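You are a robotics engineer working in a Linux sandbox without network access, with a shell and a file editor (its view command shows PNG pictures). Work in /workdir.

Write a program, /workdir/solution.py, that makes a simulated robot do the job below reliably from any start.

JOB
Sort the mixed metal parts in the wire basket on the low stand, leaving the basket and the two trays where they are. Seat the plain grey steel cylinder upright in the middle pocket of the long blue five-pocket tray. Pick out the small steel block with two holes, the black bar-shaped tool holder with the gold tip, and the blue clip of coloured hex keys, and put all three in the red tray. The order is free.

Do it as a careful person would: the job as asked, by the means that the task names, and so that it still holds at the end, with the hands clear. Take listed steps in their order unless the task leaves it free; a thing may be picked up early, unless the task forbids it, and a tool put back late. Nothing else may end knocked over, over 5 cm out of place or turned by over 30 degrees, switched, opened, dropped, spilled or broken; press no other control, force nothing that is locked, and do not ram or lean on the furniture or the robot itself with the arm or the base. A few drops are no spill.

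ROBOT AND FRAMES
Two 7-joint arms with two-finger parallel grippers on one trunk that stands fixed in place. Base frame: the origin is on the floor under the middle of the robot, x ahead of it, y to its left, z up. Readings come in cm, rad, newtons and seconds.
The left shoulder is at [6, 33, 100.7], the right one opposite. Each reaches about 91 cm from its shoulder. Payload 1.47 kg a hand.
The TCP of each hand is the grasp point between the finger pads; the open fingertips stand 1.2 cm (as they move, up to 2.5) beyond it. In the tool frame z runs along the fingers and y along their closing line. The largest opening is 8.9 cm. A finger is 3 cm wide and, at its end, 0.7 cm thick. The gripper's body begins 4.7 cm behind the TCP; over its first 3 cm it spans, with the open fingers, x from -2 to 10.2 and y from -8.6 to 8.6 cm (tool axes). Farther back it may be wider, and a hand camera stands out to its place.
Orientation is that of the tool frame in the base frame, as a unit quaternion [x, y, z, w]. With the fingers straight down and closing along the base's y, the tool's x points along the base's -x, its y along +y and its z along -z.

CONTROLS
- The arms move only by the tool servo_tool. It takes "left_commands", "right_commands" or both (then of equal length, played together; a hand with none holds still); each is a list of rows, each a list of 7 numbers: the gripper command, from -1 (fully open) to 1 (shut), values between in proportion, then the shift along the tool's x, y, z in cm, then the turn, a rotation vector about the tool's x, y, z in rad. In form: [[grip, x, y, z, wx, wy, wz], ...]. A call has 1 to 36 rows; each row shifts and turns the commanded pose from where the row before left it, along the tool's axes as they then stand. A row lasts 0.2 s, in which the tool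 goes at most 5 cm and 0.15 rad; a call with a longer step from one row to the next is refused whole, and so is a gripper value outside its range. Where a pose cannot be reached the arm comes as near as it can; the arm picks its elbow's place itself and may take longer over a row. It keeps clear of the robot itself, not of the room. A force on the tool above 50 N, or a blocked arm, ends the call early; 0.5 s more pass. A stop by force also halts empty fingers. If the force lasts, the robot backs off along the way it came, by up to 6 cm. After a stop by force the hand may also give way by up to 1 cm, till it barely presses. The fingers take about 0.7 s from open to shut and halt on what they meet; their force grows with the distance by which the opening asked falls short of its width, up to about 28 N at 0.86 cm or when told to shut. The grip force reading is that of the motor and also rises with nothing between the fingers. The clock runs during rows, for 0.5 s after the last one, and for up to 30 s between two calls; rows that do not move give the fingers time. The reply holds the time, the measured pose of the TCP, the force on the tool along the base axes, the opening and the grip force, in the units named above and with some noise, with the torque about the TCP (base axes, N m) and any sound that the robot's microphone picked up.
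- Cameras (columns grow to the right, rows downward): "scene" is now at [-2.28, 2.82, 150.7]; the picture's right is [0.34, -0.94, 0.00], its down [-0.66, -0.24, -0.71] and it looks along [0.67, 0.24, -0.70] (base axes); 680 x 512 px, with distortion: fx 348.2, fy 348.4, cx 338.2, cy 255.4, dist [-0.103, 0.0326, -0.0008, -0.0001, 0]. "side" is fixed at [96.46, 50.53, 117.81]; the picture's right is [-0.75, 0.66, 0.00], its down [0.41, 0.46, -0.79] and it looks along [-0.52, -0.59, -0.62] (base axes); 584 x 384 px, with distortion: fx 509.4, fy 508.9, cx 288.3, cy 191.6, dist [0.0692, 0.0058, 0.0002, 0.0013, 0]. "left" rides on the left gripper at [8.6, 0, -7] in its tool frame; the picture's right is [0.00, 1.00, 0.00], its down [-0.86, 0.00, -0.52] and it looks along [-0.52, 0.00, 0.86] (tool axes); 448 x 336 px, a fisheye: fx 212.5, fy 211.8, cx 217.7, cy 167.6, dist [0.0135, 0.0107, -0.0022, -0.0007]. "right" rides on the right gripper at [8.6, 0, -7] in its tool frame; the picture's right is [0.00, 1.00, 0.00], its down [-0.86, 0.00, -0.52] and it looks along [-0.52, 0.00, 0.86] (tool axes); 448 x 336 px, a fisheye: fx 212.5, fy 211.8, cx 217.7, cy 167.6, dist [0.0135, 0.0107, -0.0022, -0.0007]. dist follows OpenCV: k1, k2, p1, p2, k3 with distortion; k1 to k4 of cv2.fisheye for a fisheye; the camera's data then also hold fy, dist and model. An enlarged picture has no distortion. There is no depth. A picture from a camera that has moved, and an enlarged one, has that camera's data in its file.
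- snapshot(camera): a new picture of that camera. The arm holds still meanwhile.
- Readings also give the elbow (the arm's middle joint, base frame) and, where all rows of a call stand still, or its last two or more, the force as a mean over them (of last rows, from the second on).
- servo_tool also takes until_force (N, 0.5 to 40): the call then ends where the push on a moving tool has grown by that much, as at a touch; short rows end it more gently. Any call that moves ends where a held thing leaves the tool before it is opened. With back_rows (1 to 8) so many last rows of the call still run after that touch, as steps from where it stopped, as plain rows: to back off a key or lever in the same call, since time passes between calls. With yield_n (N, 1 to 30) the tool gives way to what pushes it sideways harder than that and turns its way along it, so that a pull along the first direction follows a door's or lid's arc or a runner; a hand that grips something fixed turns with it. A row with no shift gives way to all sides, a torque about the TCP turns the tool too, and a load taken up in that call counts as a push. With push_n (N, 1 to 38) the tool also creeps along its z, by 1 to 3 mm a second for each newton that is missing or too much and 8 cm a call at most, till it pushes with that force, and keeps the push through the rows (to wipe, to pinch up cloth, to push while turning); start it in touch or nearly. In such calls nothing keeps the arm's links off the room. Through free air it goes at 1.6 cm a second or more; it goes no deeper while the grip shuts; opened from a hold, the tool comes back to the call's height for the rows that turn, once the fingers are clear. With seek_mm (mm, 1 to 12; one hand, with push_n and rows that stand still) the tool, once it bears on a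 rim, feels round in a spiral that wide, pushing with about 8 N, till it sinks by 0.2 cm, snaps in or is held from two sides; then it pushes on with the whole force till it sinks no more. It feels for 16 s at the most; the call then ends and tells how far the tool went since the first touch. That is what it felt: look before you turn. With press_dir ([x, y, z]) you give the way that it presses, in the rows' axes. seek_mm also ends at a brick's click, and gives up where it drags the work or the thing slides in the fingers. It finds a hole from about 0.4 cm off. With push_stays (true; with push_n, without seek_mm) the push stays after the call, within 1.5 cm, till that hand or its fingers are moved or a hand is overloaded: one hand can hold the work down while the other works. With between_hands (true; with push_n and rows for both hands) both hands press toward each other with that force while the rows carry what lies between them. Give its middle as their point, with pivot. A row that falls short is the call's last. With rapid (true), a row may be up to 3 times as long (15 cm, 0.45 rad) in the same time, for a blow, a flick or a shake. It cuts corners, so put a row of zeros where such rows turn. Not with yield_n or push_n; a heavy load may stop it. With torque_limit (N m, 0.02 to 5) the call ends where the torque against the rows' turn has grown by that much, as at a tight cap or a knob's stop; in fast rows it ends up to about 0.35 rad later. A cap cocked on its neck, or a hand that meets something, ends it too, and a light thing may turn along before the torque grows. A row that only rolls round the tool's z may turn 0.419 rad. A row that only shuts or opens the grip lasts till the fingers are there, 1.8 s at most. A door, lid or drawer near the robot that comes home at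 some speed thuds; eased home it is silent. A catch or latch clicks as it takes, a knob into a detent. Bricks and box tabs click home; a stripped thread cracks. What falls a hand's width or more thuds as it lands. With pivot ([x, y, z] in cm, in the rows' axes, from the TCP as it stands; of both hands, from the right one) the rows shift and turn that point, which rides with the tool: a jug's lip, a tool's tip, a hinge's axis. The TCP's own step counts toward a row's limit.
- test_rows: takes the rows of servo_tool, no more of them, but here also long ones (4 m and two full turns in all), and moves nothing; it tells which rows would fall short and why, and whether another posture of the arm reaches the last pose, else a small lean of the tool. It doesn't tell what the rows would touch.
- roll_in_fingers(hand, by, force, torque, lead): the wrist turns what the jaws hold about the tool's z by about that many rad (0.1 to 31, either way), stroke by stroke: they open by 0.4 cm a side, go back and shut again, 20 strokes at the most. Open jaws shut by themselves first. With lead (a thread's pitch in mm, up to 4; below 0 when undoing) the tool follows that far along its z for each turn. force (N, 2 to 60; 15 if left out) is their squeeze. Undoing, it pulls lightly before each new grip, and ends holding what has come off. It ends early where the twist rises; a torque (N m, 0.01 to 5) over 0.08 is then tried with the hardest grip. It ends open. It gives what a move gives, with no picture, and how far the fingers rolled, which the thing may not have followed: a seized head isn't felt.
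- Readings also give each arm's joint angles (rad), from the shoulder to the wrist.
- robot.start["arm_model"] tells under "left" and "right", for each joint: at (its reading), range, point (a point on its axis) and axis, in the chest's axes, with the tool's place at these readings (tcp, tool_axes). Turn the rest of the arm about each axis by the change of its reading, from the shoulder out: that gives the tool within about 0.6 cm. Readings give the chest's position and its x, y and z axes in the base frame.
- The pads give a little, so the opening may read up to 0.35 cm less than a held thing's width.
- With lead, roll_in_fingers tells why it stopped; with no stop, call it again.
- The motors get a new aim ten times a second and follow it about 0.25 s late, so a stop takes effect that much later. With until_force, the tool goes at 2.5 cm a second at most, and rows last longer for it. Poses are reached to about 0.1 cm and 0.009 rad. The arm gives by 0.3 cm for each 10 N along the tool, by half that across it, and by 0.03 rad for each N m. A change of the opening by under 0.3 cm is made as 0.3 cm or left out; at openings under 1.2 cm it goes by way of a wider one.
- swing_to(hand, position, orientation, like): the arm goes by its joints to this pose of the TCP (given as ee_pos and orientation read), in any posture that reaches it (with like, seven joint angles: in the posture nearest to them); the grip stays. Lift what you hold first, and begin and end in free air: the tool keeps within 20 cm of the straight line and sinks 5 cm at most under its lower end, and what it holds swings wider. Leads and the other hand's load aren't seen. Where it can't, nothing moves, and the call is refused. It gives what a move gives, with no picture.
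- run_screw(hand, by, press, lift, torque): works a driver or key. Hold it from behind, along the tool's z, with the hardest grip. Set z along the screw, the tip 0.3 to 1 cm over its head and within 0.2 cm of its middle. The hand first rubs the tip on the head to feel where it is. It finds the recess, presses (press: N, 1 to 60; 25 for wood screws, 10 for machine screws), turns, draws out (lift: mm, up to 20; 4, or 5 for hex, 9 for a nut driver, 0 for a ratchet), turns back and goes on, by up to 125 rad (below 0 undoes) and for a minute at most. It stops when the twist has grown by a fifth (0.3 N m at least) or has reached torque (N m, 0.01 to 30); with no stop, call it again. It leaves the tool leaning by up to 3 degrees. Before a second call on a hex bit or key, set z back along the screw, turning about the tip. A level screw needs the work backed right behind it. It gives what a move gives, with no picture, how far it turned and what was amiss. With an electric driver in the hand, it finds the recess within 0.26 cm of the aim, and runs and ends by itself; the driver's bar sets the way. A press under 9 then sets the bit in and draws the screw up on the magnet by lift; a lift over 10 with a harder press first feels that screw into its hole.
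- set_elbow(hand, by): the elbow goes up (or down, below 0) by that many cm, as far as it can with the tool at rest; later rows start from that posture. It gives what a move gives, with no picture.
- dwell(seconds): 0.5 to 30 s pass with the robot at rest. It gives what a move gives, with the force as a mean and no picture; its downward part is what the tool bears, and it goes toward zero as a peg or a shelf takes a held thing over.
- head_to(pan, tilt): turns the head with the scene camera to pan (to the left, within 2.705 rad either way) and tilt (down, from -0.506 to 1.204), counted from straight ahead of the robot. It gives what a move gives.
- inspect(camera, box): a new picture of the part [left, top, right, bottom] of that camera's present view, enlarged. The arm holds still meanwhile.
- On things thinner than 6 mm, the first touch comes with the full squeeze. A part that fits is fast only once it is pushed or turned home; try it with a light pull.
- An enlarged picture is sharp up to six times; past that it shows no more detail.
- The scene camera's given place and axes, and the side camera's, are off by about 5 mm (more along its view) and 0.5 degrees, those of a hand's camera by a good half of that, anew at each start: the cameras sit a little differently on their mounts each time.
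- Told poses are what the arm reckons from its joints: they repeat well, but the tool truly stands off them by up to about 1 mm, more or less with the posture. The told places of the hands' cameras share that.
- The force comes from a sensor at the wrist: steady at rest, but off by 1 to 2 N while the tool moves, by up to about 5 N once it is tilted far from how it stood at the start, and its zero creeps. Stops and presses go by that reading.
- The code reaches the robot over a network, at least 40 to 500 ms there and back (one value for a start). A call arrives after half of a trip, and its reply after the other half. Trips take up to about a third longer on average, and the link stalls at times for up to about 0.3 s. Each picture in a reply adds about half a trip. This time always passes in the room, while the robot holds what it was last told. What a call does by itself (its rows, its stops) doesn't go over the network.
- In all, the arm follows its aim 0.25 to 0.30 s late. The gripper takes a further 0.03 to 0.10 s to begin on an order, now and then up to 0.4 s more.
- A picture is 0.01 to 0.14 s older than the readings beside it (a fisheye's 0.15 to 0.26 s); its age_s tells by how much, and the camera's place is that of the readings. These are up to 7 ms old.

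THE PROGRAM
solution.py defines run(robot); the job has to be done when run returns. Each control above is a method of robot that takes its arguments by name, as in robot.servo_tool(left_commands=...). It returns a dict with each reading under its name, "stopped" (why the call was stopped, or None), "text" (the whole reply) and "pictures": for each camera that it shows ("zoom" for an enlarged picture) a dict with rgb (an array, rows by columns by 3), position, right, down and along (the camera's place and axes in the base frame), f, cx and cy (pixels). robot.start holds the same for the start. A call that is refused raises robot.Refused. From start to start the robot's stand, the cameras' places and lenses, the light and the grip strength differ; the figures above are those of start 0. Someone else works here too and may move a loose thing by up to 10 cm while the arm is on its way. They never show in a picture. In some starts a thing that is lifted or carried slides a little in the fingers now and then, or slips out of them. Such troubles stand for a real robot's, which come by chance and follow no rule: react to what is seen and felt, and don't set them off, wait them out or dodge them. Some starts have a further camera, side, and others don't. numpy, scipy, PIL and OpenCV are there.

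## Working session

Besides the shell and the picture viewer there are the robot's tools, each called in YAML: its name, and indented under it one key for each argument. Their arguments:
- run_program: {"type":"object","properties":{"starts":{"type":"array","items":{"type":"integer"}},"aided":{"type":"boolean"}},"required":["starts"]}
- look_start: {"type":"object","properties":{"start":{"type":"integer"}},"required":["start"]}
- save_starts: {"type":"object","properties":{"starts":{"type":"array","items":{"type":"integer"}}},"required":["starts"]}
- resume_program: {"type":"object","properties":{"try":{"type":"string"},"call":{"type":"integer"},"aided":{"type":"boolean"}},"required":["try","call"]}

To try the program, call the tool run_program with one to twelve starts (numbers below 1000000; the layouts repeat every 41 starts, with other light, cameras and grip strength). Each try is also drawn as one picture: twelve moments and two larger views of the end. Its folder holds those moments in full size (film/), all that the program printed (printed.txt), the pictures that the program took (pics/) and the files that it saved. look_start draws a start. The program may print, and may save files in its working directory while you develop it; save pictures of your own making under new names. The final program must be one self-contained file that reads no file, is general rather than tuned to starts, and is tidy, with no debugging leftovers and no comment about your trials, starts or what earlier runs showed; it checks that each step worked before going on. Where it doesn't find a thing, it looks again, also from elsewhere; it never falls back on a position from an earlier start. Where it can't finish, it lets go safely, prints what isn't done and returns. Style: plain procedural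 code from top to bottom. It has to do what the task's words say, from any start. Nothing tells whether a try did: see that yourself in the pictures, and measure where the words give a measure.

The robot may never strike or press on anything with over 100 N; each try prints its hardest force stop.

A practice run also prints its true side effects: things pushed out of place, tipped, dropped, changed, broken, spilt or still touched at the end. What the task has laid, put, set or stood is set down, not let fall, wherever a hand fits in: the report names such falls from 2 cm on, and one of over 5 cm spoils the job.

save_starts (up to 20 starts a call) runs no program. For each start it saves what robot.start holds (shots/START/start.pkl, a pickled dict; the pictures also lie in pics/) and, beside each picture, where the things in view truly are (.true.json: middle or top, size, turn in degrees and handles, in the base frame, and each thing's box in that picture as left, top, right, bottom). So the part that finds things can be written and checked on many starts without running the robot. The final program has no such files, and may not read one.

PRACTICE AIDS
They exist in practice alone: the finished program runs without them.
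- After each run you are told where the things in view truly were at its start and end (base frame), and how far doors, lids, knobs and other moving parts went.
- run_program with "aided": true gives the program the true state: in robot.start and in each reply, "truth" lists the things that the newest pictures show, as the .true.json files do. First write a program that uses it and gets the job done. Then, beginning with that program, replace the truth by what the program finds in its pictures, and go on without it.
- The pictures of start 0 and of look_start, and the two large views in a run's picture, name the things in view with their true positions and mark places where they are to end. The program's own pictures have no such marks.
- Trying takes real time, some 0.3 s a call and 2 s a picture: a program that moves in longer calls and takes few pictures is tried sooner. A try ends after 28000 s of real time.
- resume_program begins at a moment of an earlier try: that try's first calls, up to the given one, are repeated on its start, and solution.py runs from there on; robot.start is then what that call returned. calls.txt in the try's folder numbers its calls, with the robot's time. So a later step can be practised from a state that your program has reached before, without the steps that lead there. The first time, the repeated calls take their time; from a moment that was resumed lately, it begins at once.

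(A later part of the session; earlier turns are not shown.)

run_program:
  starts: [25,26,27,28]
  aided: true

```text
start 25: the program ran to its end; ended at 1079 s after 516 calls; force stops 0; side effects: none; picture: runs/021_start25/film.png
truly, at the start (base frame, cm): steel blank middle [67.7, 13.7, 56.8], turned 135.0 degrees; blue tray third pocket top [75.0, -4.3, 54.2], turned -135.0 degrees; spare chuck jaw middle [63.4, -4.7, 54.7], turned 135.0 degrees; reject tray middle [82.0, -11.3, 55.8], turned -135.0 degrees; turning tool holder middle [62.1, 6.7, 55.0], turned 135.0 degrees; hex key set middle [73.3, 5.2, 55.2], turned 135.0 degrees; stand mat middle [71.8, 2.9, 52.7], its own corners [[109.8, -1.8, 53.1], [69.7, 37.7, 48.4], [36.8, 4.4, 47.6], [76.1, -34.9, 53.1]], 96% lying open; bright parts basket middle [74.0, -4.0, 64.1], turned 135.0 degrees; pocket tray middle [75.0, -4.3, 54.6], turned -135.0 degrees
truly, at the end (base frame, cm): steel blank middle [74.7, -5.5, 57.2], turned 65.0 degrees; blue tray third pocket top [74.8, -5.6, 54.2], turned -136.0 degrees; spare chuck jaw middle [81.2, -16.7, 55.1], turned 136.0 degrees; reject tray middle [82.2, -11.5, 55.8], turned -134.0 degrees; turning tool holder middle [81.5, -13.1, 55.2], turned -53.0 degrees; hex key set middle [82.4, -7.8, 55.6], turned -134.0 degrees
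Trouble: let go on purpose
Trouble: the steel block has slipped from the fingers
Trouble: let go on purpose
Trouble: let go on purpose
Trouble: let go on purpose
Trouble: the left wrist would come too near the basket
Trouble: the left wrist would come too near the basket
Trouble: the left wrist would come too near the basket
Trouble: the left wrist would come too near the basket
Trouble: the left wrist would come too near the basket
All four parts are in their places.

start 26: the program ran to its end; ended at 1450 s after 580 calls; force stops 0; side effects: none; picture: runs/021_start26/film.png
truly, at the start (base frame, cm): steel blank middle [67.7, 20.7, 56.8], turned 135.0 degrees; blue tray third pocket top [75.0, 2.7, 54.2], turned -135.0 degrees; spare chuck jaw middle [63.4, 2.3, 54.7], turned 135.0 degrees; reject tray middle [82.0, -4.2, 55.8], turned -135.0 degrees; turning tool holder middle [62.1, 13.7, 55.0], turned 135.0 degrees; hex key set middle [73.3, 12.3, 55.2], turned 135.0 degrees; stand mat middle [71.8, 9.9, 52.7], its own corners [[109.8, 5.3, 53.1], [69.7, 44.7, 48.4], [36.8, 11.5, 47.6], [76.1, -27.8, 53.1]], 96% lying open; bright parts basket middle [74.0, 3.1, 64.1], turned 135.0 degrees; pocket tray middle [75.0, 2.7, 54.6], turned -135.0 degrees
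truly, at the end (base frame, cm): steel blank middle [73.5, 3.2, 57.2], turned 139.0 degrees; blue tray third pocket top [73.5, 3.2, 54.2], turned -137.0 degrees; spare chuck jaw middle [78.0, 1.2, 54.7], turned 136.0 degrees; reject tray middle [83.0, -5.9, 55.8], turned -127.0 degrees; turning tool holder middle [76.1, -5.7, 54.8], turned -54.0 degrees; hex key set middle [83.1, -2.7, 56.0], turned -138.0 degrees
Trouble: let go on purpose
Trouble: let go on purpose
Trouble: the left wrist would come too near the basket
Trouble: the fingers did not close on the steel block as they should
Trouble: the left wrist would come too near the basket
Trouble: the fingers did not close on the steel block as they should
Trouble: let go on purpose
Trouble: the fingers did not close on the tool holder as they should
Trouble: there is no way to move the tool holder
Trouble: there is no way to move the tool holder
Trouble: there is no way to move the tool holder
Trouble: there is no way to move the tool holder
Trouble: let go on purpose
Trouble: the fingers did not close on the steel block as they should
Trouble: there is no way to move the steel block
Trouble: there is no way to move the steel block
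Trouble: there is no way to move the steel block
Trouble: there is no way to move the steel block
Trouble: there is no way to move the steel block
Trouble: there is no way to move the tool holder
Trouble: there is no way to move the tool holder
Trouble: there is no way to move the tool holder
Trouble: there is no way to move the tool holder
Trouble: there is no way to move the tool holder
Trouble: there is no way to move the tool holder
Not in place: steel block, tool holder

start 27: the program ran to its end; ended at 1196 s after 543 calls; force stops 0; side effects: none; picture: runs/021_start27/film.png
truly, at the start (base frame, cm): steel blank middle [64.1, 17.2, 56.8], turned 135.0 degrees; blue tray third pocket top [71.5, -0.8, 54.2], turned -135.0 degrees; spare chuck jaw middle [59.9, -1.2, 54.7], turned 135.0 degrees; reject tray middle [78.5, -7.8, 55.8], turned -135.0 degrees; turning tool holder middle [58.6, 10.2, 55.0], turned 135.0 degrees; hex key set middle [69.8, 8.7, 55.2], turned 135.0 degrees; stand mat middle [68.3, 6.4, 52.7], its own corners [[106.3, 1.7, 53.1], [66.1, 41.2, 48.4], [33.3, 7.9, 47.6], [72.6, -31.3, 53.1]], 96% lying open; bright parts basket middle [70.5, -0.5, 64.1], turned 135.0 degrees; pocket tray middle [71.5, -0.8, 54.6], turned -135.0 degrees
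truly, at the end (base frame, cm): steel blank middle [71.4, -0.8, 57.2], turned 99.0 degrees; blue tray third pocket top [71.4, -0.7, 54.2], turned -136.0 degrees; spare chuck jaw middle [78.7, -13.9, 55.5], turned -49.0 degrees; reject tray middle [79.1, -8.2, 55.8], turned -130.0 degrees; turning tool holder middle [78.6, -9.9, 55.4], turned 133.0 degrees; hex key set middle [79.1, -4.4, 55.6], turned 50.0 degrees
Trouble: the hex key clip has slipped from the fingers
Trouble: let go on purpose
Trouble: the steel block has slid in the fingers
Trouble: the steel block has slid in the fingers
Trouble: the steel block has slid in the fingers
Trouble: let go on purpose
Trouble: let go on purpose
Trouble: the left wrist would come too near the basket
Trouble: the left wrist would come too near the basket
Trouble: the left wrist would come too near the basket
Trouble: there is no way to move the steel block
Trouble: there is no way to move the steel block
Trouble: there is no way to move the steel block
All four parts are in their places.

start 28: the program ran to its end; ended at 1316 s after 567 calls; force stops 0; side effects: none; picture: runs/021_start28/film.png
truly, at the start (base frame, cm): steel blank middle [67.7, 13.7, 56.8], turned 135.0 degrees; blue tray third pocket top [75.0, -4.3, 54.2], turned -135.0 degrees; spare chuck jaw middle [63.4, -4.7, 54.7], turned 135.0 degrees; reject tray middle [82.0, -11.3, 55.8], turned -135.0 degrees; turning tool holder middle [62.1, 6.7, 55.0], turned 135.0 degrees; hex key set middle [73.3, 5.2, 55.2], turned 135.0 degrees; bright parts basket middle [74.0, -4.0, 64.1], turned 135.0 degrees; pocket tray middle [75.0, -4.3, 54.6], turned -135.0 degrees; stand mat middle [71.8, 2.9, 52.7], its own corners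 [[109.8, -1.8, 53.1], [69.7, 37.7, 48.4], [36.8, 4.4, 47.6], [76.1, -34.9, 53.1]], 96% lying open
truly, at the end (base frame, cm): steel blank middle [74.7, -4.6, 57.2], turned 84.0 degrees; blue tray third pocket top [74.7, -4.7, 54.2], turned -135.0 degrees; spare chuck jaw middle [76.2, -13.1, 56.4], turned 135.0 degrees; reject tray middle [81.9, -11.3, 55.8], turned -135.0 degrees; turning tool holder middle [76.6, -8.3, 55.0], turned 134.0 degrees; hex key set middle [82.2, -7.7, 55.6], turned -135.0 degrees
Trouble: let go on purpose
Trouble: let go on purpose
Trouble: let go on purpose
Trouble: there is no way to move the tool holder
Trouble: there is no way to move the tool holder
Trouble: there is no way to move the tool holder
Trouble: there is no way to move the tool holder
Trouble: there is no way to move the tool holder
Trouble: let go on purpose
Trouble: the left wrist would come too near the basket
Trouble: the left wrist would come too near the basket
Trouble: the left wrist would come too near the basket
Trouble: the left wrist would come too near the basket
Trouble: the left wrist would come too near the basket
Trouble: there is no way to move the tool holder
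Trouble: there is no way to move the tool holder
Trouble: there is no way to move the tool holder
Trouble: there is no way to move the tool holder
Trouble: there is no way to move the tool holder
Trouble: there is no way to move the tool holder
Not in place: tool holder
```

```bash
cd /workdir; ls; ls runs | tail -20; wc -l src/*.py; cat dev/build.sh; cat dev/hooks.py | head -150
```

```text
dev
pics
runs
shots
solution.py
src
start0
tmp
016_start13
016_start3
016_start6
016_start9
017_start15
017_start16
017_start17
017_start18
018_start17
019_start19
019_start20
019_start21
019_start22
019_start23
019_start24
020_start22
021_start25
021_start26
021_start27
021_start28
   77 src/a_head.py
  269 src/b_geom.py
  295 src/c_vision.py
  284 src/d_plan.py
  151 src/e_move.py
  136 src/f_look.py
  217 src/g_task.py
 1429 total
# sh dev/build.sh [dev [extra hooks file]]
cd /workdir; cat src/a_head.py src/b_geom.py src/c_vision.py src/d_plan.py src/e_move.py src/f_look.py src/g_task.py > solution.py
if [ "$1" = dev ]; then cat dev/hooks.py $2 >> solution.py; fi
python3 -m py_compile solution.py; rm -rf __pycache__

# ---------------------------------------------------------------- DEV: notes and logs
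import pickle, time, traceback
LOG=[]; NOTES=open('notes.txt','w'); STATE=SimpleNamespace(job=None,reply=None,tag='',truth={})
np.set_printoptions(precision=2,suppress=True,linewidth=250)
TRUE={"hex key set":("keys",0),"spare chuck jaw":("block",-90),"turning tool holder":("holder",-90),"steel blank":("cylinder",0),"reject tray":("red",0),"pocket tray":("blue",0)}
def say(*a):
    NOTES.write(f"{STATE.job.now['time'] if STATE.job else 0:6.1f} "+' '.join(map(str,a))+'\n'); NOTES.flush()
_print=print
def print(*a): say('PRINT',*a,'|',(STATE.job.now.get('stopped') or '')[:90]); _print(*a)
def true_poses(r):
    T=r.get('truth') or []; T=T['things'] if isinstance(T,dict) else T; out={}
    for t in T:
        if t['name'] in TRUE:
            n,a=TRUE[t['name']]; P=shift(*t['centre'])@turn(z=np.radians(t['yaw']+a))
            out[n]=(P@shift(-.1,0,-.15) if n=='holder' else P,t['tilt'])
    return out
def uvz(job,P):
    L=np.linalg.inv(job.basket)@P; return f'(u{-L[0,3]:.1f} v{L[1,3]:.1f} z{L[2,3]:.1f} az{np.degrees(heading(P)):.0f} t{np.degrees(np.arcsin(np.clip(P[2,0],-1,1))):.0f})'
def off(n,P):
    if n not in STATE.truth: return ''
    T,tl=STATE.truth[n]; d=P[:3,3]-T[:3,3]; a=0 if n=='cylinder' else (np.degrees(heading(P)-heading(T))+90)%180-90
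    t=np.degrees(np.arccos(min(np.abs(P[2,:3]).max(),1)))
    return f'**{d} a{a:.0f} t{t:.0f}/{tl}' if np.linalg.norm(d)>.35 or abs(a)>2.5 or abs(t-tl)>5 else f'e{np.hypot(d[0],d[1]):.2f}'
class Watch:
    def __init__(s,robot): s.robot=robot
    def __getattr__(s,k):
        f=getattr(s.robot,k)
        if k in('start','Refused'): return f
        def g(**kw):
            r=f(**kw); STATE.reply=r
            if k in('inspect','snapshot'): STATE.truth.update(true_poses(r))
            extra=[a for a in r if 'leant' in a or 'sound' in a or 'heard' in a or 'short' in a]
            if extra: say('   !!',[(a,r[a]) for a in extra])
            if r.get('stopped') and 'as much as was asked' not in r['stopped']: say('   STOP',r['stopped'][:120])
            return r
        return g
def hook(name,before=None,after=None):
    f=globals()[name]
    def g(*a,**k):
        if before: before(*a,**k)
        r=f(*a,**k)
        if after: after(r,*a,**k)
        return r
    globals()[name]=g
def begin(job): STATE.job=job
def tag(t): return lambda job,*a: setattr(STATE,'tag',t(job,*a) if callable(t) else t)
def keep(v,job,camera,picture,distance):
    p=dict(picture); p['rgb']=cv2.imencode('.png',p['rgb'])[1]
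    LOG.append(dict(tag=STATE.tag,hand=camera,pic=p,truth=STATE.reply.get('truth'),now={k:v for k,v in job.now.items() if k not in('pictures','truth','arm_model','text')},
        load=job.load and dict(vars(job.load)),poses=dict(job.poses),aim=dict(job.tool),basket=job.basket,mounts=dict(job.mounts)))
SC={}
hook('ready_arms',begin); hook('view_of',None,keep)
hook('find_basket',tag('head'),lambda r,job: say('head basket',job.basket[:3,3],'%.1f'%np.degrees(heading(job.basket))))
hook('calibrate',tag('fingers'),lambda r,job,hand: say('mount',hand,job.mounts.get(hand,np.eye(4))[:3,3]))
hook('measure_basket',tag('wide'),lambda r,job: say('wide basket',job.basket[:3,3],'%.1f'%np.degrees(heading(job.basket))))
hook('measure_floor',None,lambda r,job,v: say('floor %.2f'%job.basket[2,3]))
hook('locate',None,lambda r,job,v,n,e: SC.update({n:r}))
def surveyed(r,job):
    say(f'survey #{len(LOG)-1} views {len(r)}',' '.join(f'| {n[:3]} {s:.2f} {off(n,P)}' for n,(P,s) in SC.items()))
    F=np.linalg.inv(tray_frame(job))
    say('    ',' '.join(n[:3]+(str((F@P)[:3,3].round(1))+'%.0f'%np.degrees(np.arcsin(P[2,0])) if n in PARTS[:3] and is_placed(job,n) else uvz(job,P)) for n,P in job.poses.items()))
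hook('survey',tag('survey'),surveyed)
hook('plan_part',lambda *a: setattr(STATE,'t0',time.process_time()),lambda r,job,name,tol: say(f"PLAN {name} {r[0].hand} {'final' if r[1] is None else 'relay'} cost {r[0].cost:.2f} pick",uvz(job,r[0].grasp.tool),'place',uvz(job,r[0].tool),'drop',r[0].drop,'%.0fs'%(time.process_time()-STATE.t0)))
hook('plan_slide',None,lambda r,job,name: say('SLIDE',name,r and (r.hand,uvz(job,r.start),'%.1f>%.1f'%(r.wide,r.narrow))))
hook('take',tag(lambda job,name,plan:'confirm '+name)); hook('slide_part',tag('confirm red'))
hook('refit',None,lambda r,job,v,n,g,f: SC.update({n:r}))
hook('remeasure',None,lambda r,job,v,n: say(f'    remeasure #{len(LOG)-1}',n,r,'%.2f'%SC[n][1],off(n,SC[n][0])))
hook('look_at_load',tag(lambda job,*a:'load '+job.load.name),lambda r,job,*a: say(f'    load #{len(LOG)-1}',job.load.name,'shift %.2f'%r,'swing %.0f'%np.degrees(np.linalg.norm(difference(job.load.taken,job.load.held)[3:])),off(job.load.name,job.poses[job.load.name])))
hook('aim_at',None,lambda r,job,p,l: say('    aim cost %.2f of %.2f'%(r.cost,l),uvz(job,r.tool),'drop',r.drop))
hook('lower',None,lambda r,*a: say('    lower %.2f'%r))
_run=run
def run(robot):
    try: _run(Watch(robot))
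    except Exception: say(traceback.format_exc()); raise
    finally:
        pickle.dump(dict(log=LOG,start={k:v for k,v in robot.start.items() if k!='pictures'},lens={k:{a:b for a,b in v.items() if a!='rgb'} for k,v in robot.start['pictures'].items()}),open('log.pkl','wb'))
```

```bash
cd /workdir; cat src/a_head.py src/b_geom.py
```

```text
"""Sort the parts in the wire basket: the cylinder into the middle pocket, the rest into the red tray.

Lengths are in cm and angles in rad. A pose is a 4 x 4 matrix in the base frame. Each thing's own
frame sits in its middle, with x along its length and z up when it lies or stands as usual.
"""
from collections import Counter
from itertools import product
from types import SimpleNamespace

import cv2
import numpy as np
from scipy.ndimage import gaussian_filter1d, maximum_filter1d
from scipy.spatial.transform import Rotation

# ---------------------------------------------------------------- what is known about the things

SIZE = {
    "keys": np.array([10.5, 3.6, 2.8]),
    "block": np.array([5.6, 2.6, 1.8]),
    "holder": np.array([12.0, 2.0, 2.0]),
    "cylinder": np.array([4.5, 4.5, 6.0]),
    "red": np.array([17.0, 9.0, 4.0]),
    "blue": np.array([25.6, 5.4, 1.6]),
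}
WEIGHT = {"keys": 1.6, "block": 2.0, "holder": 3.7, "cylinder": 7.3}
WORDS = {"keys": "hex key clip", "block": "steel block", "holder": "tool holder",
         "cylinder": "steel cylinder", "red": "red tray", "blue": "pocket tray"}
PARTS = ("keys", "block", "holder", "cylinder")
TRAYS = ("blue", "red")
WALL, FLOOR = 0.3, 0.4                # how thick these are in both trays
RIM = np.array([27.8, 17.5, 14.4])    # the basket's rim: half length, half width, height
RIM_RADIUS = 0.45
TRAY_SIDE = {"keys": 1, "block": -1}  # the red tray's wall that a part lies against
TRAY_PITCH = {"keys": [0], "block": [0], "holder": [0, 5, 10]}  # in degrees, as a part goes into that tray
TRAY_YAW = {"keys": [0, 4, -4], "block": [0, 5, -5], "holder": [0, -4, -8]}

# ---------------------------------------------------------------- and about the robot

SHOULDER = {"left": np.array([6.0, 33.0, 100.7]), "right": np.array([6.0, -33.0, 100.7])}
UPPER_ARM, FOREARM = 29.76, 35.11     # shoulder to elbow, and elbow to wrist joint
FOREARM_KINK = 0.223                  # between the latter line and the forearm's axis
WRIST_BACK, WRIST_ASIDE = 24.67, 7.6  # the wrist joint behind the TCP and off the tool's axis
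WRIST_RADIUS = 3.9
FULL_OPENING = 8.9
PAD_HALF, FINGER = 1.55, 1.4           # half a pad's width, and a finger's thickness
TILTS = np.radians([-30, -20, -10, 0, 8, 15, 19, 23, 27, 31, 35])
HOVER = 4.4                           # the height over a grasp from which the hand takes a last look
RISES = (0.0, HOVER / 2, HOVER)
SAG = 1.3                             # extra room under a load, in case it slides in the fingers
RELEASE = 0.5                         # how much the fingers open to let go
TOUCH, BUMP, SHOVE = 2.0, 4.0, 12.0   # the forces (N) that end a careful move, a low travel and a push
PARK_HEIGHT = 92.0
GATE_HEIGHT = 22.0                    # over the basket's floor, where the elbow may swing
ELBOW_UP = [0.0, -0.3, 0.0, 2.4, 0.0, 0.8, 0.0]
CORNERS = np.array(list(product((-1.0, 1.0), repeat=3)))
UP = np.array([0.0, 0.0, 1.0])

# ---------------------------------------------------------------- and about pictures

COLOURS = ["red", "blue", "yellow", "grey", "dark", "shine", "black", "any"]
ALIKE = {"keys": ["blue"], "blue": ["keys"], "block": ["cylinder", "holder"], "cylinder": ["block", "holder"]}
RUN = 14                              # points along each short run of an edge
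WIDE, COARSE, FINE = (3, 2, 1.2), (1.2, 0.7), (0.4, 0.3)  # how far from an edge the picture is searched, step by step
FREE = np.diag([1.0, 1.0, 1.0, 0.3, 0.3, 0.3])
FLAT, LEVEL = FREE[[0, 1, 5]], FREE[[0, 1, 2, 5]]
CLEAR, FAINT = 0.45, 0.3              # how well a thing must show: at a first look, and at the least
HEAD_TURNS = [(0.0, 0.9), (0.5, 0.9), (-0.5, 0.9), (0.0, 0.6), (0.0, 1.15)]
VIEWPOINTS = [[(6, -12), (-9, -12)], [(14, -6), (-2, -3)], [(-15, -6), (2, -18)]]  # over the basket, in pairs


class Trouble(Exception):
    """A step did not work; the job looks again and starts that step anew."""


class Slip(Trouble):
    """A part has slid in the fingers, or out of them."""


# ---------------------------------------------------------------- poses


def shift(x=0.0, y=0.0, z=0.0):
    pose = np.eye(4)
    pose[:3, 3] = x, y, z
    return pose


def turn(x=0.0, y=0.0, z=0.0):
    pose = np.eye(4)
    pose[:3, :3] = Rotation.from_rotvec([x, y, z]).as_matrix()
    return pose


def nudged(pose, step):
    """The pose shifted by step[:3] and turned about its own middle by step[3:], in base axes."""
    result = turn(*step[3:6]) @ pose
    result[:3, 3] = pose[:3, 3] + step[:3]
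    return result


def raised(poses, height):
    return shift(z=height) @ poses


def carried(pose, points):
    return np.asarray(points) @ pose[:3, :3].T + pose[:3, 3]


def heading(pose):
    return np.arctan2(pose[1, 0], pose[0, 0])


def lean(tilt):
    """The tool with its camera ahead and its fingers down, leaning forward by tilt."""
    return turn(y=-tilt) @ turn(x=np.pi)


def difference(start, end):
    """The shift and the rotation vector, in base axes, that lead from one pose to another."""
    return np.r_[end[:3, 3] - start[:3, 3], Rotation.from_matrix(end[:3, :3] @ start[:3, :3].T).as_rotvec()]


def between(start, end, step, swing):
    """Poses on the straight way to end, at most step cm and swing rad apart."""
    way = difference(start, end)
    count = int(max(1, np.ceil(np.linalg.norm(way[:3]) / step), np.ceil(np.linalg.norm(way[3:]) / swing)))
    return [nudged(start, way * (i + 1) / count) for i in range(count)]


def half_height(name, pose):
    """How far a thing in this pose reaches below its middle."""
    if name == "cylinder":
        return SIZE[name][2] / 2 * abs(pose[2, 2]) + SIZE[name][0] / 2 * np.hypot(pose[2, 0], pose[2, 1])
    return np.abs(pose[2, :3]) @ SIZE[name] / 2


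def lying_frames(name, pose):
    """The thing's frame renamed so that z is its most upward axis, with the sizes along the new axes.

    There is one for each way that x can point; the fingers close along y.
    """
    if name == "cylinder":
        axis = pose[:3, 2] * np.sign(pose[2, 2] + 1e-9)
        frame = pose.copy()
        if axis[2] > 0.7:
            across = np.cross(axis, [1.0, 0.0, 0.0])
            across /= np.linalg.norm(across)
            frame[:3, :3] = np.column_stack([np.cross(across, axis), across, axis])
            return [(frame @ turn(z=angle), SIZE[name]) for angle in np.radians(range(0, 360, 15))]
        across = np.cross(UP, axis) / np.linalg.norm(axis[:2])
        frame[:3, :3] = np.column_stack([axis, across, np.cross(axis, across)])
        return [(frame @ turn(z=angle), SIZE[name][::-1]) for angle in (0, np.pi)]
    top = np.argmax(np.abs(pose[2, :3]))
    frames = []
    for first, sign in product([k for k in range(3) if k != top], (1, -1)):
        x, z = pose[:3, first] * sign, pose[:3, top] * np.sign(pose[2, top])
        frame = pose.copy()
        frame[:3, :3] = np.column_stack([x, np.cross(z, x), z])
        frames.append((frame, SIZE[name][[first, 3 - first - top, top]]))
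    return frames


# ---------------------------------------------------------------- shapes as boxes, and gaps between them


def spans(*limits):
    """Middles and half sizes of boxes given as (x0, x1, y0, y1, z0, z1)."""
    limits = np.array(limits, float).reshape(-1, 3, 2)
    return limits.mean(2), np.abs(limits[:, :, 1] - limits[:, :, 0]) / 2


def fingertip(width):
    """How far the fingertips stand beyond the TCP; they swing back as they open."""
    return np.sqrt(5.47 ** 2 - (width / 2 - 0.75) ** 2) - 2.9


def hand_shape(width):
    tip, inner = fingertip(width), width / 2
    knuckle = np.interp(width, [0, 3.3, 5.6, 8.9], [5.3, 6.7, 7.7, 8.6])
    limits = []
    for s in (1, -1):
        limits += [(-PAD_HALF, PAD_HALF, s * inner, s * (inner + 0.7), tip - 4.1, tip),
                   (-0.85, 0.85, s * (inner + 0.7), s * (inner + 1.4), tip - 4.1, tip - 0.75),
                   (-1.4, 1.4, s * (inner + 0.3), s * (inner + 1.9), tip - 6.5, tip - 4.0),
                   (-1.0, 1.0, s * (inner + 1.5), s * (inner + 3.2), tip - 7.0, tip - 4.8),
                   (-0.7, 0.7, s * (inner + 3.0), s * knuckle, tip - 11.0, tip - 5.8)]
    limits += [(-2.9, 2.9, -5.2, 5.2, -8, -4.7), (-3.35, 3.35, -5.2, 5.2, -12, -8),
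               (-3.8, 3.8, -5.2, 5.2, -15.5, -12), (-3.8, 3.8, -5.4, 3.8, -21.5, -15.5),
               (-5.7, -3.3, -2.2, 2.2, -12, -8),
               (7.4, 10.9, -1.5, 1.5, -10.0, -6.7), (3.3, 8.0, -0.6, 0.6, -12.8, -9)]
    return spans(*limits)


def thing_boxes(name, pose):
    """A thing as a list of (pose, half size)."""
    half = SIZE[name] / 2
    if name == "cylinder":
        return [(pose @ turn(z=k * np.pi / 4), half * [1, np.tan(np.pi / 8), 1]) for k in range(4)]
    if name != "red":
        return [(pose, half)]
    x, y, z = half
    middles, halves = spans((-x, x, -y, y, -z, FLOOR - z), (-x, x, y - WALL, y, -z, z), (-x, x, -y, WALL - y, -z, z),
                            (x - WALL, x, -y, y, -z, z), (-x, WALL - x, -y, y, -z, z))
    return [(pose @ shift(*middle), size) for middle, size in zip(middles, halves)]


def basket_boxes(basket):
    """The basket's four walls, its handles, and the room taken by the bracket beside it."""
    x, y, z = RIM
    r = RIM_RADIUS
    limits = [(14, x + 10, -y - 9, -y - 3.6, z + 6.5, z + 12)]
    for s in (1, -1):
        limits += [(-x, x, s * (y - r), s * (y + r), 0, z + r - 0.15), (s * (x - r), s * (x + r), -y, y, 0, z + r),
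                   (s * x, s * (x + 1.7), -12, 12, z, z + 6.8)]
    return [(basket @ shift(*middle), size) for middle, size in zip(*spans(*limits))]


def surroundings(job, without=(), room=0.15):
    """Everything that hand and load must keep off, each box with the room to be left around it."""
    boxes = [(job.basket @ shift(z=-5), np.array([RIM[0], RIM[1], 5.0]), 0.2)]
    boxes += [(*box, 0.5) for box in basket_boxes(job.basket)]
    for name, pose in job.poses.items():
        if name not in without:
            boxes += [(*box, room) for box in thing_boxes(name, pose)]
    return boxes


def gaps(poses, shape, boxes):
    """For each pose of a shape, its least spare distance from the boxes (separating axes)."""
    poses = np.asarray(poses, np.float32).reshape(-1, 4, 4)
    middles, halves = (np.asarray(part, np.float32).reshape(-1, 3) for part in shape)
    least = np.full(len(poses), 9.0, np.float32)
    own_axes = np.broadcast_to(np.eye(3, dtype=np.float32), (len(poses), 3, 3))
    for pose, half, room in boxes:
        axes = pose[:3, :3].T.astype(np.float32) @ poses[:, :3, :3]
        offset = (pose[:3, 3].astype(np.float32) - poses[:, None, :3, 3]) @ poses[:, :3, :3]
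        mixed = np.cross(own_axes[:, :, None], axes[:, None]).reshape(-1, 9, 3)
        length = np.linalg.norm(mixed, axis=2, keepdims=True)
        lines = np.concatenate([own_axes, axes, np.where(length > 0.02, mixed / (length + 1e-9), axes[:, :1])], 1)
        extent = np.abs(lines @ axes.transpose(0, 2, 1)) @ half.astype(np.float32)
        apart = np.abs(lines @ offset.transpose(0, 2, 1) - lines @ middles.T) - np.abs(lines) @ halves.T
        least = np.minimum(least, (apart - extent[:, :, None]).max(1).min(1) - room)
    return least


def thing_gaps(name, poses, boxes):
    return np.min([gaps(poses @ pose, (np.zeros(3), half), boxes) for pose, half in thing_boxes(name, np.eye(4))], 0)


def unit(vectors):
    return vectors / (np.linalg.norm(vectors, axis=-1, keepdims=True) + 1e-9)


def spare_reach(hand, tools):
    """The reach left at each tool pose; below zero also where the wrist would twist or lean too far."""
    tools = np.reshape(tools, (-1, 4, 4))
    back = SHOULDER[hand] - tools[:, :3, 3] + WRIST_BACK * tools[:, :3, 2]
    along = np.sum(back * tools[:, :3, 2], 1)
    aside = np.linalg.norm(back - along[:, None] * tools[:, :3, 2], axis=1)
    spare = UPPER_ARM + FOREARM - 0.25 - np.hypot(along, aside - WRIST_ASIDE)
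    facing = np.sum(unit(tools[:, :2, 3] - SHOULDER[hand][:2]) * tools[:, :2, 0], 1)
    return np.where((facing > -0.55) & (tools[:, 2, 2] < -0.7), spare, -9.0)


def wrist_gaps(job, tools, joint, hinge, forearm):
    """The spare room between the wrist, taken as a few balls, and what stands up around the basket."""
    behind = tools[:, :3, 3] - WRIST_BACK * tools[:, :3, 2]
    balls = np.stack([behind + 4.2 * tools[:, :3, 2], behind - 1.6 * tools[:, :3, 2], joint + 3 * hinge, joint - hinge,
                      joint - 5 * hinge, joint - 4 * hinge + 6 * forearm, joint + 12 * forearm], 1)
    outside = [np.abs(carried(np.linalg.inv(pose), balls)) - half for pose, half in basket_boxes(job.basket)]
    return np.linalg.norm(np.maximum(outside, 0), axis=3).min((0, 2)) - WRIST_RADIUS - 0.5


def wrist_posture(hand, tools, swivel):
    """The wrist's joint, its hinge and the forearm's direction, with the elbow turned so far from straight up."""
    z = tools[:, :3, 2]
    joint = behind = tools[:, :3, 3] - WRIST_BACK * z
    for _ in range(4):
        back = SHOULDER[hand] - joint
        length = np.linalg.norm(back, axis=1, keepdims=True)
        bend = np.arccos(np.minimum((FOREARM ** 2 + length ** 2 - UPPER_ARM ** 2) / (2 * FOREARM * length), 1))
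        left = unit(np.cross(back, UP))
        elbow = np.cross(left, back / length) * np.cos(swivel) + left * np.sin(swivel)
        forearm = back / length * np.cos(bend + FOREARM_KINK) + elbow * np.sin(bend + FOREARM_KINK)
        hinge = unit(np.cross(z, forearm))
        joint = behind + WRIST_ASIDE * np.cross(hinge, z)
    return joint, hinge, forearm


def hand_gaps(job, hand, tools, width, boxes):
    """The spare room of the hand among the boxes, and of the wrist in the better of two postures."""
    tools = np.reshape(tools, (-1, 4, 4))
    wrist = np.maximum(*[wrist_gaps(job, tools, *wrist_posture(hand, tools, swivel)) for swivel in (0.0, 0.3)])
    return np.minimum(gaps(tools, hand_shape(width), boxes), wrist - 0.3)


# ---------------------------------------------------------------- the arm's joints


def arm_pose(job, hand, joints):
    """The tool's pose at these joint angles, the joints' points and axes, and how the joints move the tool."""
    model = job.robot.start["arm_model"][hand]
    points, axes = np.array([*model["point"], model["tcp"]]), np.array([*model["axis"], *model["tool_axes"]])
    for i, change in enumerate(joints - model["at"]):
        rotation = cv2.Rodrigues(axes[i] * change)[0]
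        points[i + 1:] = (points[i + 1:] - points[i]) @ rotation.T + points[i]
        axes[i + 1:] = axes[i + 1:] @ rotation.T
    points += job.robot.start["chest position"]
    tool = shift(*points[7])
    tool[:3, :3] = axes[7:].T
    return tool, points, axes, np.r_[np.cross(axes[:7], points[7] - points[:7]).T, axes[:7].T]


def joints_at(job, hand, joints, goal):
    """The joint angles at a pose near by: the arm gets there with the least turn of its joints."""
    for _ in range(2):
        tool, _, _, slopes = arm_pose(job, hand, joints)
        damping = np.diag([0.3] * 3 + [3e-5] * 3)
        joints = joints + slopes.T @ np.linalg.solve(slopes @ slopes.T + damping, difference(tool, goal))
    return joints


def arm_room(job, hand, joints, way):
    """The least spare room of the wrist as the arm goes through the poses of the way from these joint angles."""
    states = []
    for before, after in zip(way, way[1:]):
        for pose in between(before, after, 2.0, 0.1):
            joints = joints_at(job, hand, joints, pose)
            _, points, axes, _ = arm_pose(job, hand, joints)
            states.append((pose, points[5], axes[5], -axes[4]))
    return wrist_gaps(job, *map(np.array, zip(*states))).min()


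def postures(job, hand, joints):
    """Other joint angles for the same pose of the tool, with the elbow swung ever farther to either side."""
    tool = arm_pose(job, hand, joints)[0]
    found = []
    for sign in (1, -1):
        swung, direction = joints, sign * np.eye(7)[2]
        for count in range(1, 31):
            free = np.linalg.svd(arm_pose(job, hand, swung)[3])[2][-1]
            direction = free * np.sign(free @ direction)
            swung = joints_at(job, hand, swung + 0.1 * direction, tool)
            if count % 3 == 0 and abs(swung[2]) < 0.9 and np.abs(swung[[4, 6]]).max() < 2.6:
                found.append(swung)
    return found
```

```bash
cd /workdir; cat src/c_vision.py
```

```text
# ---------------------------------------------------------------- the things' edges, as the cameras see them


def runs_between(start, end, length):
    """Evenly spaced values from start to end, in runs that cover at most 2 cm of the length each."""
    count = int(np.ceil(length / 2.0 - 1e-6))
    share = (np.arange(count * RUN).reshape(count, RUN, 1) + 0.5) / max(count * RUN, 1)
    return start + share * (np.asarray(end) - start)


def slab(colour, half, radius=0.0, pose=np.eye(4)):
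    """The edges of a box with rounded upright corners; one without height is a mark on a face.

    Each edge is a run of points, the normals of the two faces that meet there and the way outward, a length, a colour.
    """
    def facing(angle):
        return np.concatenate([np.cos(angle), np.sin(angle), 0 * angle], -1)

    height = half[2] * UP
    middles = np.array([[1, 1, 0], [-1, 1, 0], [-1, -1, 0], [1, -1, 0], [1, 1, 0]]) * (np.array(half) - radius)
    outline, edges = [], []
    for quarter, (middle, following) in enumerate(zip(middles, middles[1:])):
        angles = np.linspace(quarter, quarter + 1, 9 if radius else 2)[:, None] * np.pi / 2
        outline += [(middle + radius * normals, normals)
                    for normals in facing(runs_between(angles[0], angles[-1], radius * np.pi / 2))]
        outline += [(points + radius * facing(angles[-1]), facing(angles[-1]))
                    for points in runs_between(middle, following, np.linalg.norm(following - middle))]
        for one, other in zip(facing(angles), facing(angles[1:])):
            edges += [(middle + radius * unit(one + other) + points, one, other, one + other)
                      for points in runs_between(-height, height, 2 * half[2])]
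    for points, normals in outline:
        if half[2]:
            edges += [(points + s * height, normals, s * UP, normals + s * UP) for s in (1, -1)]
        else:
            edges += [(points, UP, UP, normals)]
    return [(carried(pose, points), [(normal + 0 * points) @ pose[:3, :3].T for normal in normals],
             np.linalg.norm(np.diff(points, axis=0), axis=1).sum(), COLOURS.index(colour)) for points, *normals in edges]


def edge_models():
    """The edges of everything that is looked for, each in its own frame; the fingers are fully open."""
    sideways = turn(x=np.pi / 2)
    slabs = {
        "keys": [slab("blue", (5.22, 1.33, 0.23), 0.25, shift(y=y) @ sideways) for y in (1.55, -1.55)]
        + [slab("yellow", (3.8, 0.36, 0.2), 0.0, shift(-0.5, -0.85, 0.95))],
        "block": [slab("grey", SIZE["block"] / 2 - 0.03)]
        + [slab("dark", (0.59, 0.59, 0), 0.59, shift(x, 0, 0.9)) for x in (0.72, -1.48)],
        "holder": [slab("dark", SIZE["holder"] / 2), slab("yellow", (0.6, 0.6, 0.15), 0.0, shift(5.6, -0.3, 1.15))],
        "cylinder": [slab("grey", (2.22, 2.22, 2.93), 2.22)],
        "red": [slab("red", SIZE["red"] / 2, 1.1), slab("any", (8.2, 4.2, 0), 0.8, shift(z=2))],
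        "blue": [slab("blue", SIZE["blue"] / 2)]
        + [slab("any", (2.38, 2.4, 0), 0.0, shift(5.06 * k, 0, 0.8)) for k in range(-2, 3)],
        "basket": [slab("shine", (RIM[0], 0.35, 0.35), 0.0, shift(0, s * RIM[1], RIM[2])) for s in (1, -1)]
        + [slab("shine", (0.35, RIM[1], 0.35), 0.0, shift(s * RIM[0], 0, RIM[2])) for s in (1, -1)],
        "fingers": [slab("black", (1.45, 1.86, 0), 0.3, shift(0, s * 4.47, -0.83) @ turn(x=s * np.pi / 2)) for s in (1, -1)]
        + [slab("black", (1.5, 0.23, 0.6), 0.0, shift(0, s * 4.98, 0.45)) for s in (1, -1)],
    }
    return {name: [np.array(column) for column in zip(*sum(parts, []))] for name, parts in slabs.items()}


# ---------------------------------------------------------------- pictures


def camera_pose(picture):
    pose = shift(*picture["position"])
    pose[:3, :3] = np.column_stack([picture["right"], picture["down"], picture["along"]])
    return pose


def project(picture, camera, points):
    """The pixels at which a camera in this pose sees the points."""
    local = carried(np.linalg.inv(camera), points)
    if picture.get("model") == "fisheye":
        angle = np.arctan2(np.linalg.norm(local[..., :2], axis=-1, keepdims=True), local[..., 2:])
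        flat = unit(local[..., :2]) * angle * np.polyval([*picture["dist"][::-1], 1], angle ** 2)
    else:
        flat = local[..., :2] / np.maximum(local[..., 2:], 0.1)
    return flat * [picture["f"], picture.get("fy", picture["f"])] + [picture["cx"], picture["cy"]]


def colour_maps(rgb, scale):
    """How much each pixel looks like each of the COLOURS; scale is in pixels per cm. Steel is told from mesh as plain."""
    def above(value, level, spread):
        return np.clip(0.5 + (value - level) / spread, 0, 1)

    def disc(size):
        return cv2.getStructuringElement(cv2.MORPH_ELLIPSE, (2 * max(int(size * scale / 2), 2) + 1,) * 2)

    r, g, b = cv2.split(cv2.GaussianBlur(rgb, (0, 0), max(0.6, 0.03 * scale)))
    grey = (r + g + b) / 3
    red, blue = above((r - g - abs(g - b)) / (r + 25), 0.2, 0.2), above((b - r) / (b + 150), 0.1, 0.05)
    yellow = above((np.minimum(r, g) - b) / (r + 40), 0.25, 0.16)
    green = above((g - np.maximum(r, b)) / (g + 40), 0.12, 0.1)
    wires = cv2.morphologyEx(grey, cv2.MORPH_TOPHAT, disc(0.45)) / (grey + 25)
    mesh = cv2.morphologyEx(cv2.morphologyEx(wires, cv2.MORPH_CLOSE, disc(0.65)), cv2.MORPH_OPEN, disc(0.45))
    plain = 1 - np.max([above(mesh / (np.percentile(mesh, 80) + 0.01), 0.42, 0.4), red, blue, yellow, green], 0)
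    dark = plain * above(4 * (b - g) - g, -30, 24) * above(-g, -90, 20)
    shine = above(cv2.morphologyEx(grey, cv2.MORPH_TOPHAT, disc(2.2)), 60, 100) * above(grey, 130, 100)
    return cv2.merge([red, blue, yellow, plain, dark, shine, above(-grey, -25, 50)])


def view_of(job, camera, picture, distance):
    """A picture balanced on its grey parts, with its camera's pose, its colour maps, and the hand that is in it."""
    rgb = picture["rgb"].astype(np.float32)
    neutral = rgb[np.ptp(rgb, axis=2) < 0.3 * rgb.max(2)]
    rgb *= 128 / neutral[neutral[:, 1] >= np.median(neutral[:, 1])].mean(0)
    hand = []
    if camera in SHOULDER:
        hand = [(job.tool[camera] @ shift(*middle), half + 0.15)
                for middle, half in zip(*hand_shape(job.now[camera + "_width"]))]
    return SimpleNamespace(picture=picture, pose=camera_pose(picture) @ job.mounts.get(camera, np.eye(4)), hand=hand,
                           rgb=np.sqrt(rgb / 255), maps=colour_maps(rgb, picture["f"] / distance))


def sample(view, image, points):
    """The image's values at points of the room; not a number where they are outside the picture."""
    pixels = project(view.picture, view.pose, points).astype(np.float32)
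    values = cv2.remap(image, pixels.reshape(-1, *pixels.shape[-2:]), None, cv2.INTER_LINEAR, borderValue=[np.nan] * 4)
    return values.reshape(*pixels.shape[:-1], -1)


def covered(view, points, boxes, depth):
    """Which points' lines of sight meet a box before this share of the way to them."""
    found = np.zeros(points.shape[:-1], bool)
    for pose, half in boxes:
        eye = (view.pose[:3, 3] - pose[:3, 3]) @ pose[:3, :3]
        way = (points - view.pose[:3, 3]) @ pose[:3, :3] + 1e-9
        middle, spread = -eye / way, np.abs(half / way)
        enter = (middle - spread).max(-1)
        found |= (enter > 0) & (enter < np.minimum((middle + spread).min(-1), depth))
    return found


# ---------------------------------------------------------------- fitting a thing's edges to pictures


def edge_clues(job, view, name, pose, offsets, fine):
    """For each visible run of edge: how much the picture changes at offsets across it, how a step of the pose
    moves it, and its length; also the length of all runs in the picture, hidden or not.

    A coarse look wants the thing's colour to end at its outline; a fine one takes any change at any edge.
    """
    points, normals, lengths, colours = job.edges[name]
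    points, normals = carried(pose, points), normals @ pose[:3, :3].T
    sight = unit(points - view.pose[:3, 3])
    front = np.sum(normals[:, :2] * sight[:, None], -1) < 0
    bend = np.sum(normals[:, 0] * normals[:, 1], -1)
    seen = (front[:, 0] != front[:, 1]) | (front.all(1) & ((bend > 0.999) | (fine & (bend < 0.5))))
    seen &= (fine | (colours != COLOURS.index("any"))[:, None]) & np.isfinite(sample(view, view.rgb, points)[..., 0])
    total = lengths @ seen.mean(1)
    seen[seen] = ~covered(view, points[seen], view.hand, np.inf)
    for other in job.poses.keys() - {name}:
        blends = not fine and other in ALIKE.get(name, ())
        depth = np.where(blends & (colours == colours[0]), np.inf, 0.99).repeat(seen.sum(1))
        seen[seen] = ~covered(view, points[seen], thing_boxes(other, job.poses[other]), depth)
    keep = seen.sum(1) > RUN / 2
    if not keep.any():
        return np.zeros((0, len(offsets))), np.zeros((0, 6)), np.zeros(0), [total]
    points, share = points[keep], (seen[keep] / seen[keep].sum(1, keepdims=True))[..., None]
    outward = unit(np.cross(np.gradient(points, axis=1), sight[keep]))
    outward *= np.where(np.sum(outward * normals[keep, 2], -1, keepdims=True) < 0, -1, 1)
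    strips = points[:, :, None] + outward[:, :, None] * offsets[:, None]
    if fine:
        values = sample(view, view.rgb, strips)
        roughness = np.abs(np.diff(values, axis=1, prepend=values[:, 1:2])).mean(-1, keepdims=True)
        profile = np.sum(np.concatenate([values, 3 * roughness], -1) * share[..., None], 1)
        change = np.linalg.norm(gaussian_filter1d(profile, 2.5, 1, order=1, mode="nearest"), axis=-1) * 25
    else:
        profile = np.sum(sample(view, view.maps, strips)[np.arange(keep.sum()), :, :, colours[keep]] * share, 1)
        change = -gaussian_filter1d(profile, 2.5, 1, order=1, mode="nearest") * 6.3
    slopes = np.sum(np.concatenate([outward, np.cross(points - pose[:3, 3], outward)], -1) * share, 1)
    return np.clip(np.nan_to_num(change), 0, 1), slopes, (lengths * seen.mean(1))[keep], [total]


def all_clues(job, views, *details):
    return map(np.concatenate, zip(*(edge_clues(job, view, *details) for view in views)))


def fit(job, views, name, pose, freedom, reaches=COARSE + FINE):
    """Move a pose, by the steps in the rows of freedom, till the thing's edges meet those in the views."""
    for reach in reaches:
        offsets = np.linspace(-reach, reach, 41)
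        change, slopes, lengths, _ = all_clues(job, views, name, pose, offsets, reach in FINE)
        peaks = change * (change == maximum_filter1d(change, 5, 1))
        peaks[:, [0, -1]] = 0
        slopes, step = slopes @ freedom.T, np.zeros(len(freedom))
        for spread in np.geomspace(reach, reach / 5, 6):
            weights = peaks * np.exp(-0.5 * ((offsets - (slopes @ step)[:, None]) / spread) ** 2)
            weighted = slopes.T * lengths * weights.max(1) ** 2
            step = np.linalg.solve(weighted @ slopes + 0.1 * np.eye(len(step)), weighted @ offsets[weights.argmax(1)])
        pose = nudged(pose, step @ freedom)
    return pose


def match(job, views, name, pose):
    """How well the thing's outline and edges in this pose show in the views, from 0 to 1."""
    score = 1.0
    for fine in (False, True):
        change, _, lengths, totals = all_clues(job, views, name, pose, np.linspace(-1, 1, 41) * (0.7 if fine else 1), fine)
        score *= change[:, 20] @ lengths / (0.7 * lengths.sum() + 0.3 * totals.sum() + 2)
    return np.sqrt(score)


def search(job, views, name, frame, area, size):
    """The pose in the frame's level plane, within the area, in which a flat outline of this size is seen best."""
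    cell = 0.8 if name == "basket" else 0.3
    grid = np.stack(np.meshgrid(*(np.arange(-half, half, cell) for half in area), [0.0]), -1)[:, :, 0]
    points, layers = carried(frame, grid), []
    for view in views:
        layer = sample(view, view.maps, points)
        own = layer[..., job.edges[name][3][0]]
        for other in job.poses.keys() & ALIKE.get(name, ()):
            own *= ~covered(view, points, thing_boxes(other, job.poses[other]), np.inf)
        layers.append(np.maximum(own, layer[..., job.edges[name][3][-1] % len(layer.T)]) if name == "keys" else own)
    seen = np.float32(np.nansum(layers, 0) / np.maximum(np.isfinite(layers).sum(0), 1))
    count = int(np.hypot(size[0], size[1]) / 2 / cell) + 5
    patch = np.stack(np.meshgrid(*[np.arange(-count, count + 1) * cell] * 2), -1)
    radius = size[0] / 2 if size[0] == size[1] else 0.0
    best = -np.inf, None
    for yaw in [0.0] if radius else np.arange(0, np.pi, min(6 * cell / size[0], 0.15)):
        beyond = np.abs(patch @ turn(z=yaw)[:2, :2]) - size[:2] / 2 + radius
        distance = (np.linalg.norm(beyond, axis=-1) - radius if radius else beyond.max(-1)) / (1.4 * cell)
        weights = np.exp(-distance ** 2 / 2) * (1 - distance ** 2 if name == "basket" else -distance)
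        scores = cv2.filter2D(seen, -1, weights / np.abs(weights).sum(), borderType=cv2.BORDER_CONSTANT)
        if scores.max() > best[0]:
            best = scores.max(), frame @ shift(*grid.reshape(-1, 3)[scores.argmax()]) @ turn(z=yaw)
    return best


def resting(job, name, pose):
    """The pose nearest to this one in which the thing lies flat on the basket's floor or on a tray's."""
    level = job.basket[2, 3]
    if name in PARTS and any(tray in job.poses and is_over(job, tray, pose) for tray in TRAYS):
        level += FLOOR
    top = lying_frames(name, pose)[0][0][:3, 2]
    flat = nudged(pose, np.r_[0, 0, 0, unit(np.cross(top, UP)) * np.arccos(min(top[2], 1))])
    return raised(flat, level + half_height(name, flat) - flat[2, 3])


def is_over(job, tray, poses):
    return np.all(np.abs((np.linalg.inv(job.poses[tray]) @ poses)[..., :2, 3]) < SIZE[tray][:2] / 2, axis=-1)


def farthest_move(name, pose, other):
    """How far apart two poses of a thing are at its corners, or for the cylinder at the ends of its axis."""
    corners = CORNERS * SIZE[name] / 2 * (UP if name == "cylinder" else 1)
    return np.linalg.norm(carried(pose, corners) - carried(other, corners), axis=1).max()


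def locate(job, views, name, expected):
    """A thing's pose in the basket and how well it shows. It is taken to lie flat unless that clearly fits worse."""
    def score(pose):
        return match(job, views, name, pose)

    ways, flips = [turn()], [turn()]
    if name == "cylinder":
        ways += [turn(y=np.pi / 2)]
    elif name in PARTS:
        ways, flips = ways + [turn(x=np.pi / 2)], [turn(x=x) @ turn(z=z) for x, z in product((0, np.pi), repeat=2)]
    guesses = [] if expected is None else [expected]
    for way, level in product(ways, (0.0, 2.0) if name in PARTS else (0.0,)):
        size = np.abs(way[:3, :3].round()) @ SIZE[name]
        top = search(job, views, name, raised(job.basket, level + size[2]), RIM[:2] - 1, size)[1]
        guesses += [raised(top, -size[2] / 2) @ way]
    flats, loose = [], []
    for guess in guesses:
        for found, pose, freedom in ((flats, resting(job, name, guess), FLAT), (loose, guess, FREE)):
            pose = fit(job, views, name, pose, FLAT, COARSE)
            found.append(fit(job, views, name, max((pose @ flip for flip in flips), key=score), freedom))
    loose = max(loose, key=score)
    flat = max(flats + [fit(job, views, name, resting(job, name, loose), FLAT)], key=score)
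    if farthest_move(name, loose, flat) < 0.5 or score(flat) > 0.87 * score(loose):
        return flat, score(flat)
    return loose, score(loose)


def refit(job, views, name, guesses, freedom):
    """The best of the fits that start at these poses, and how well it shows."""
    poses = [fit(job, views, name, pose, freedom, reaches) for pose in guesses for reaches in (FINE, COARSE + FINE)]
    scores = [match(job, views, name, pose) for pose in poses]
    return poses[np.argmax(scores)], max(scores)


def locate_held(job, view, name, tool, expected):
    """The pose of a thing between the pads, where it can slide down and swing."""
    view, pads = SimpleNamespace(**{**vars(view), "hand": []}), tool @ shift(z=1.5)
    across = np.r_[tool[:3, 1], 0, 0, 0]
    ahead = np.r_[unit(np.cross(tool[:3, 1], UP)), 0, 0, 0]
    swing = np.r_[np.cross(tool[:3, 1], (expected - pads)[:3, 3]), tool[:3, 1]]
    steady, score = refit(job, [view], name, [expected], np.array([ahead, across]))
    guesses = [raised(pads @ turn(y=angle) @ np.linalg.inv(pads) @ expected, -slide)
               for angle, slide in product((0, 0.25, -0.25, 0.5, -0.5), (0, 0.9, 1.8))]
    loose, better = refit(job, [view], name, guesses, np.array([across, FREE[2], 0.3 * swing]))
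    return steady if score > 0.87 * better else loose
```

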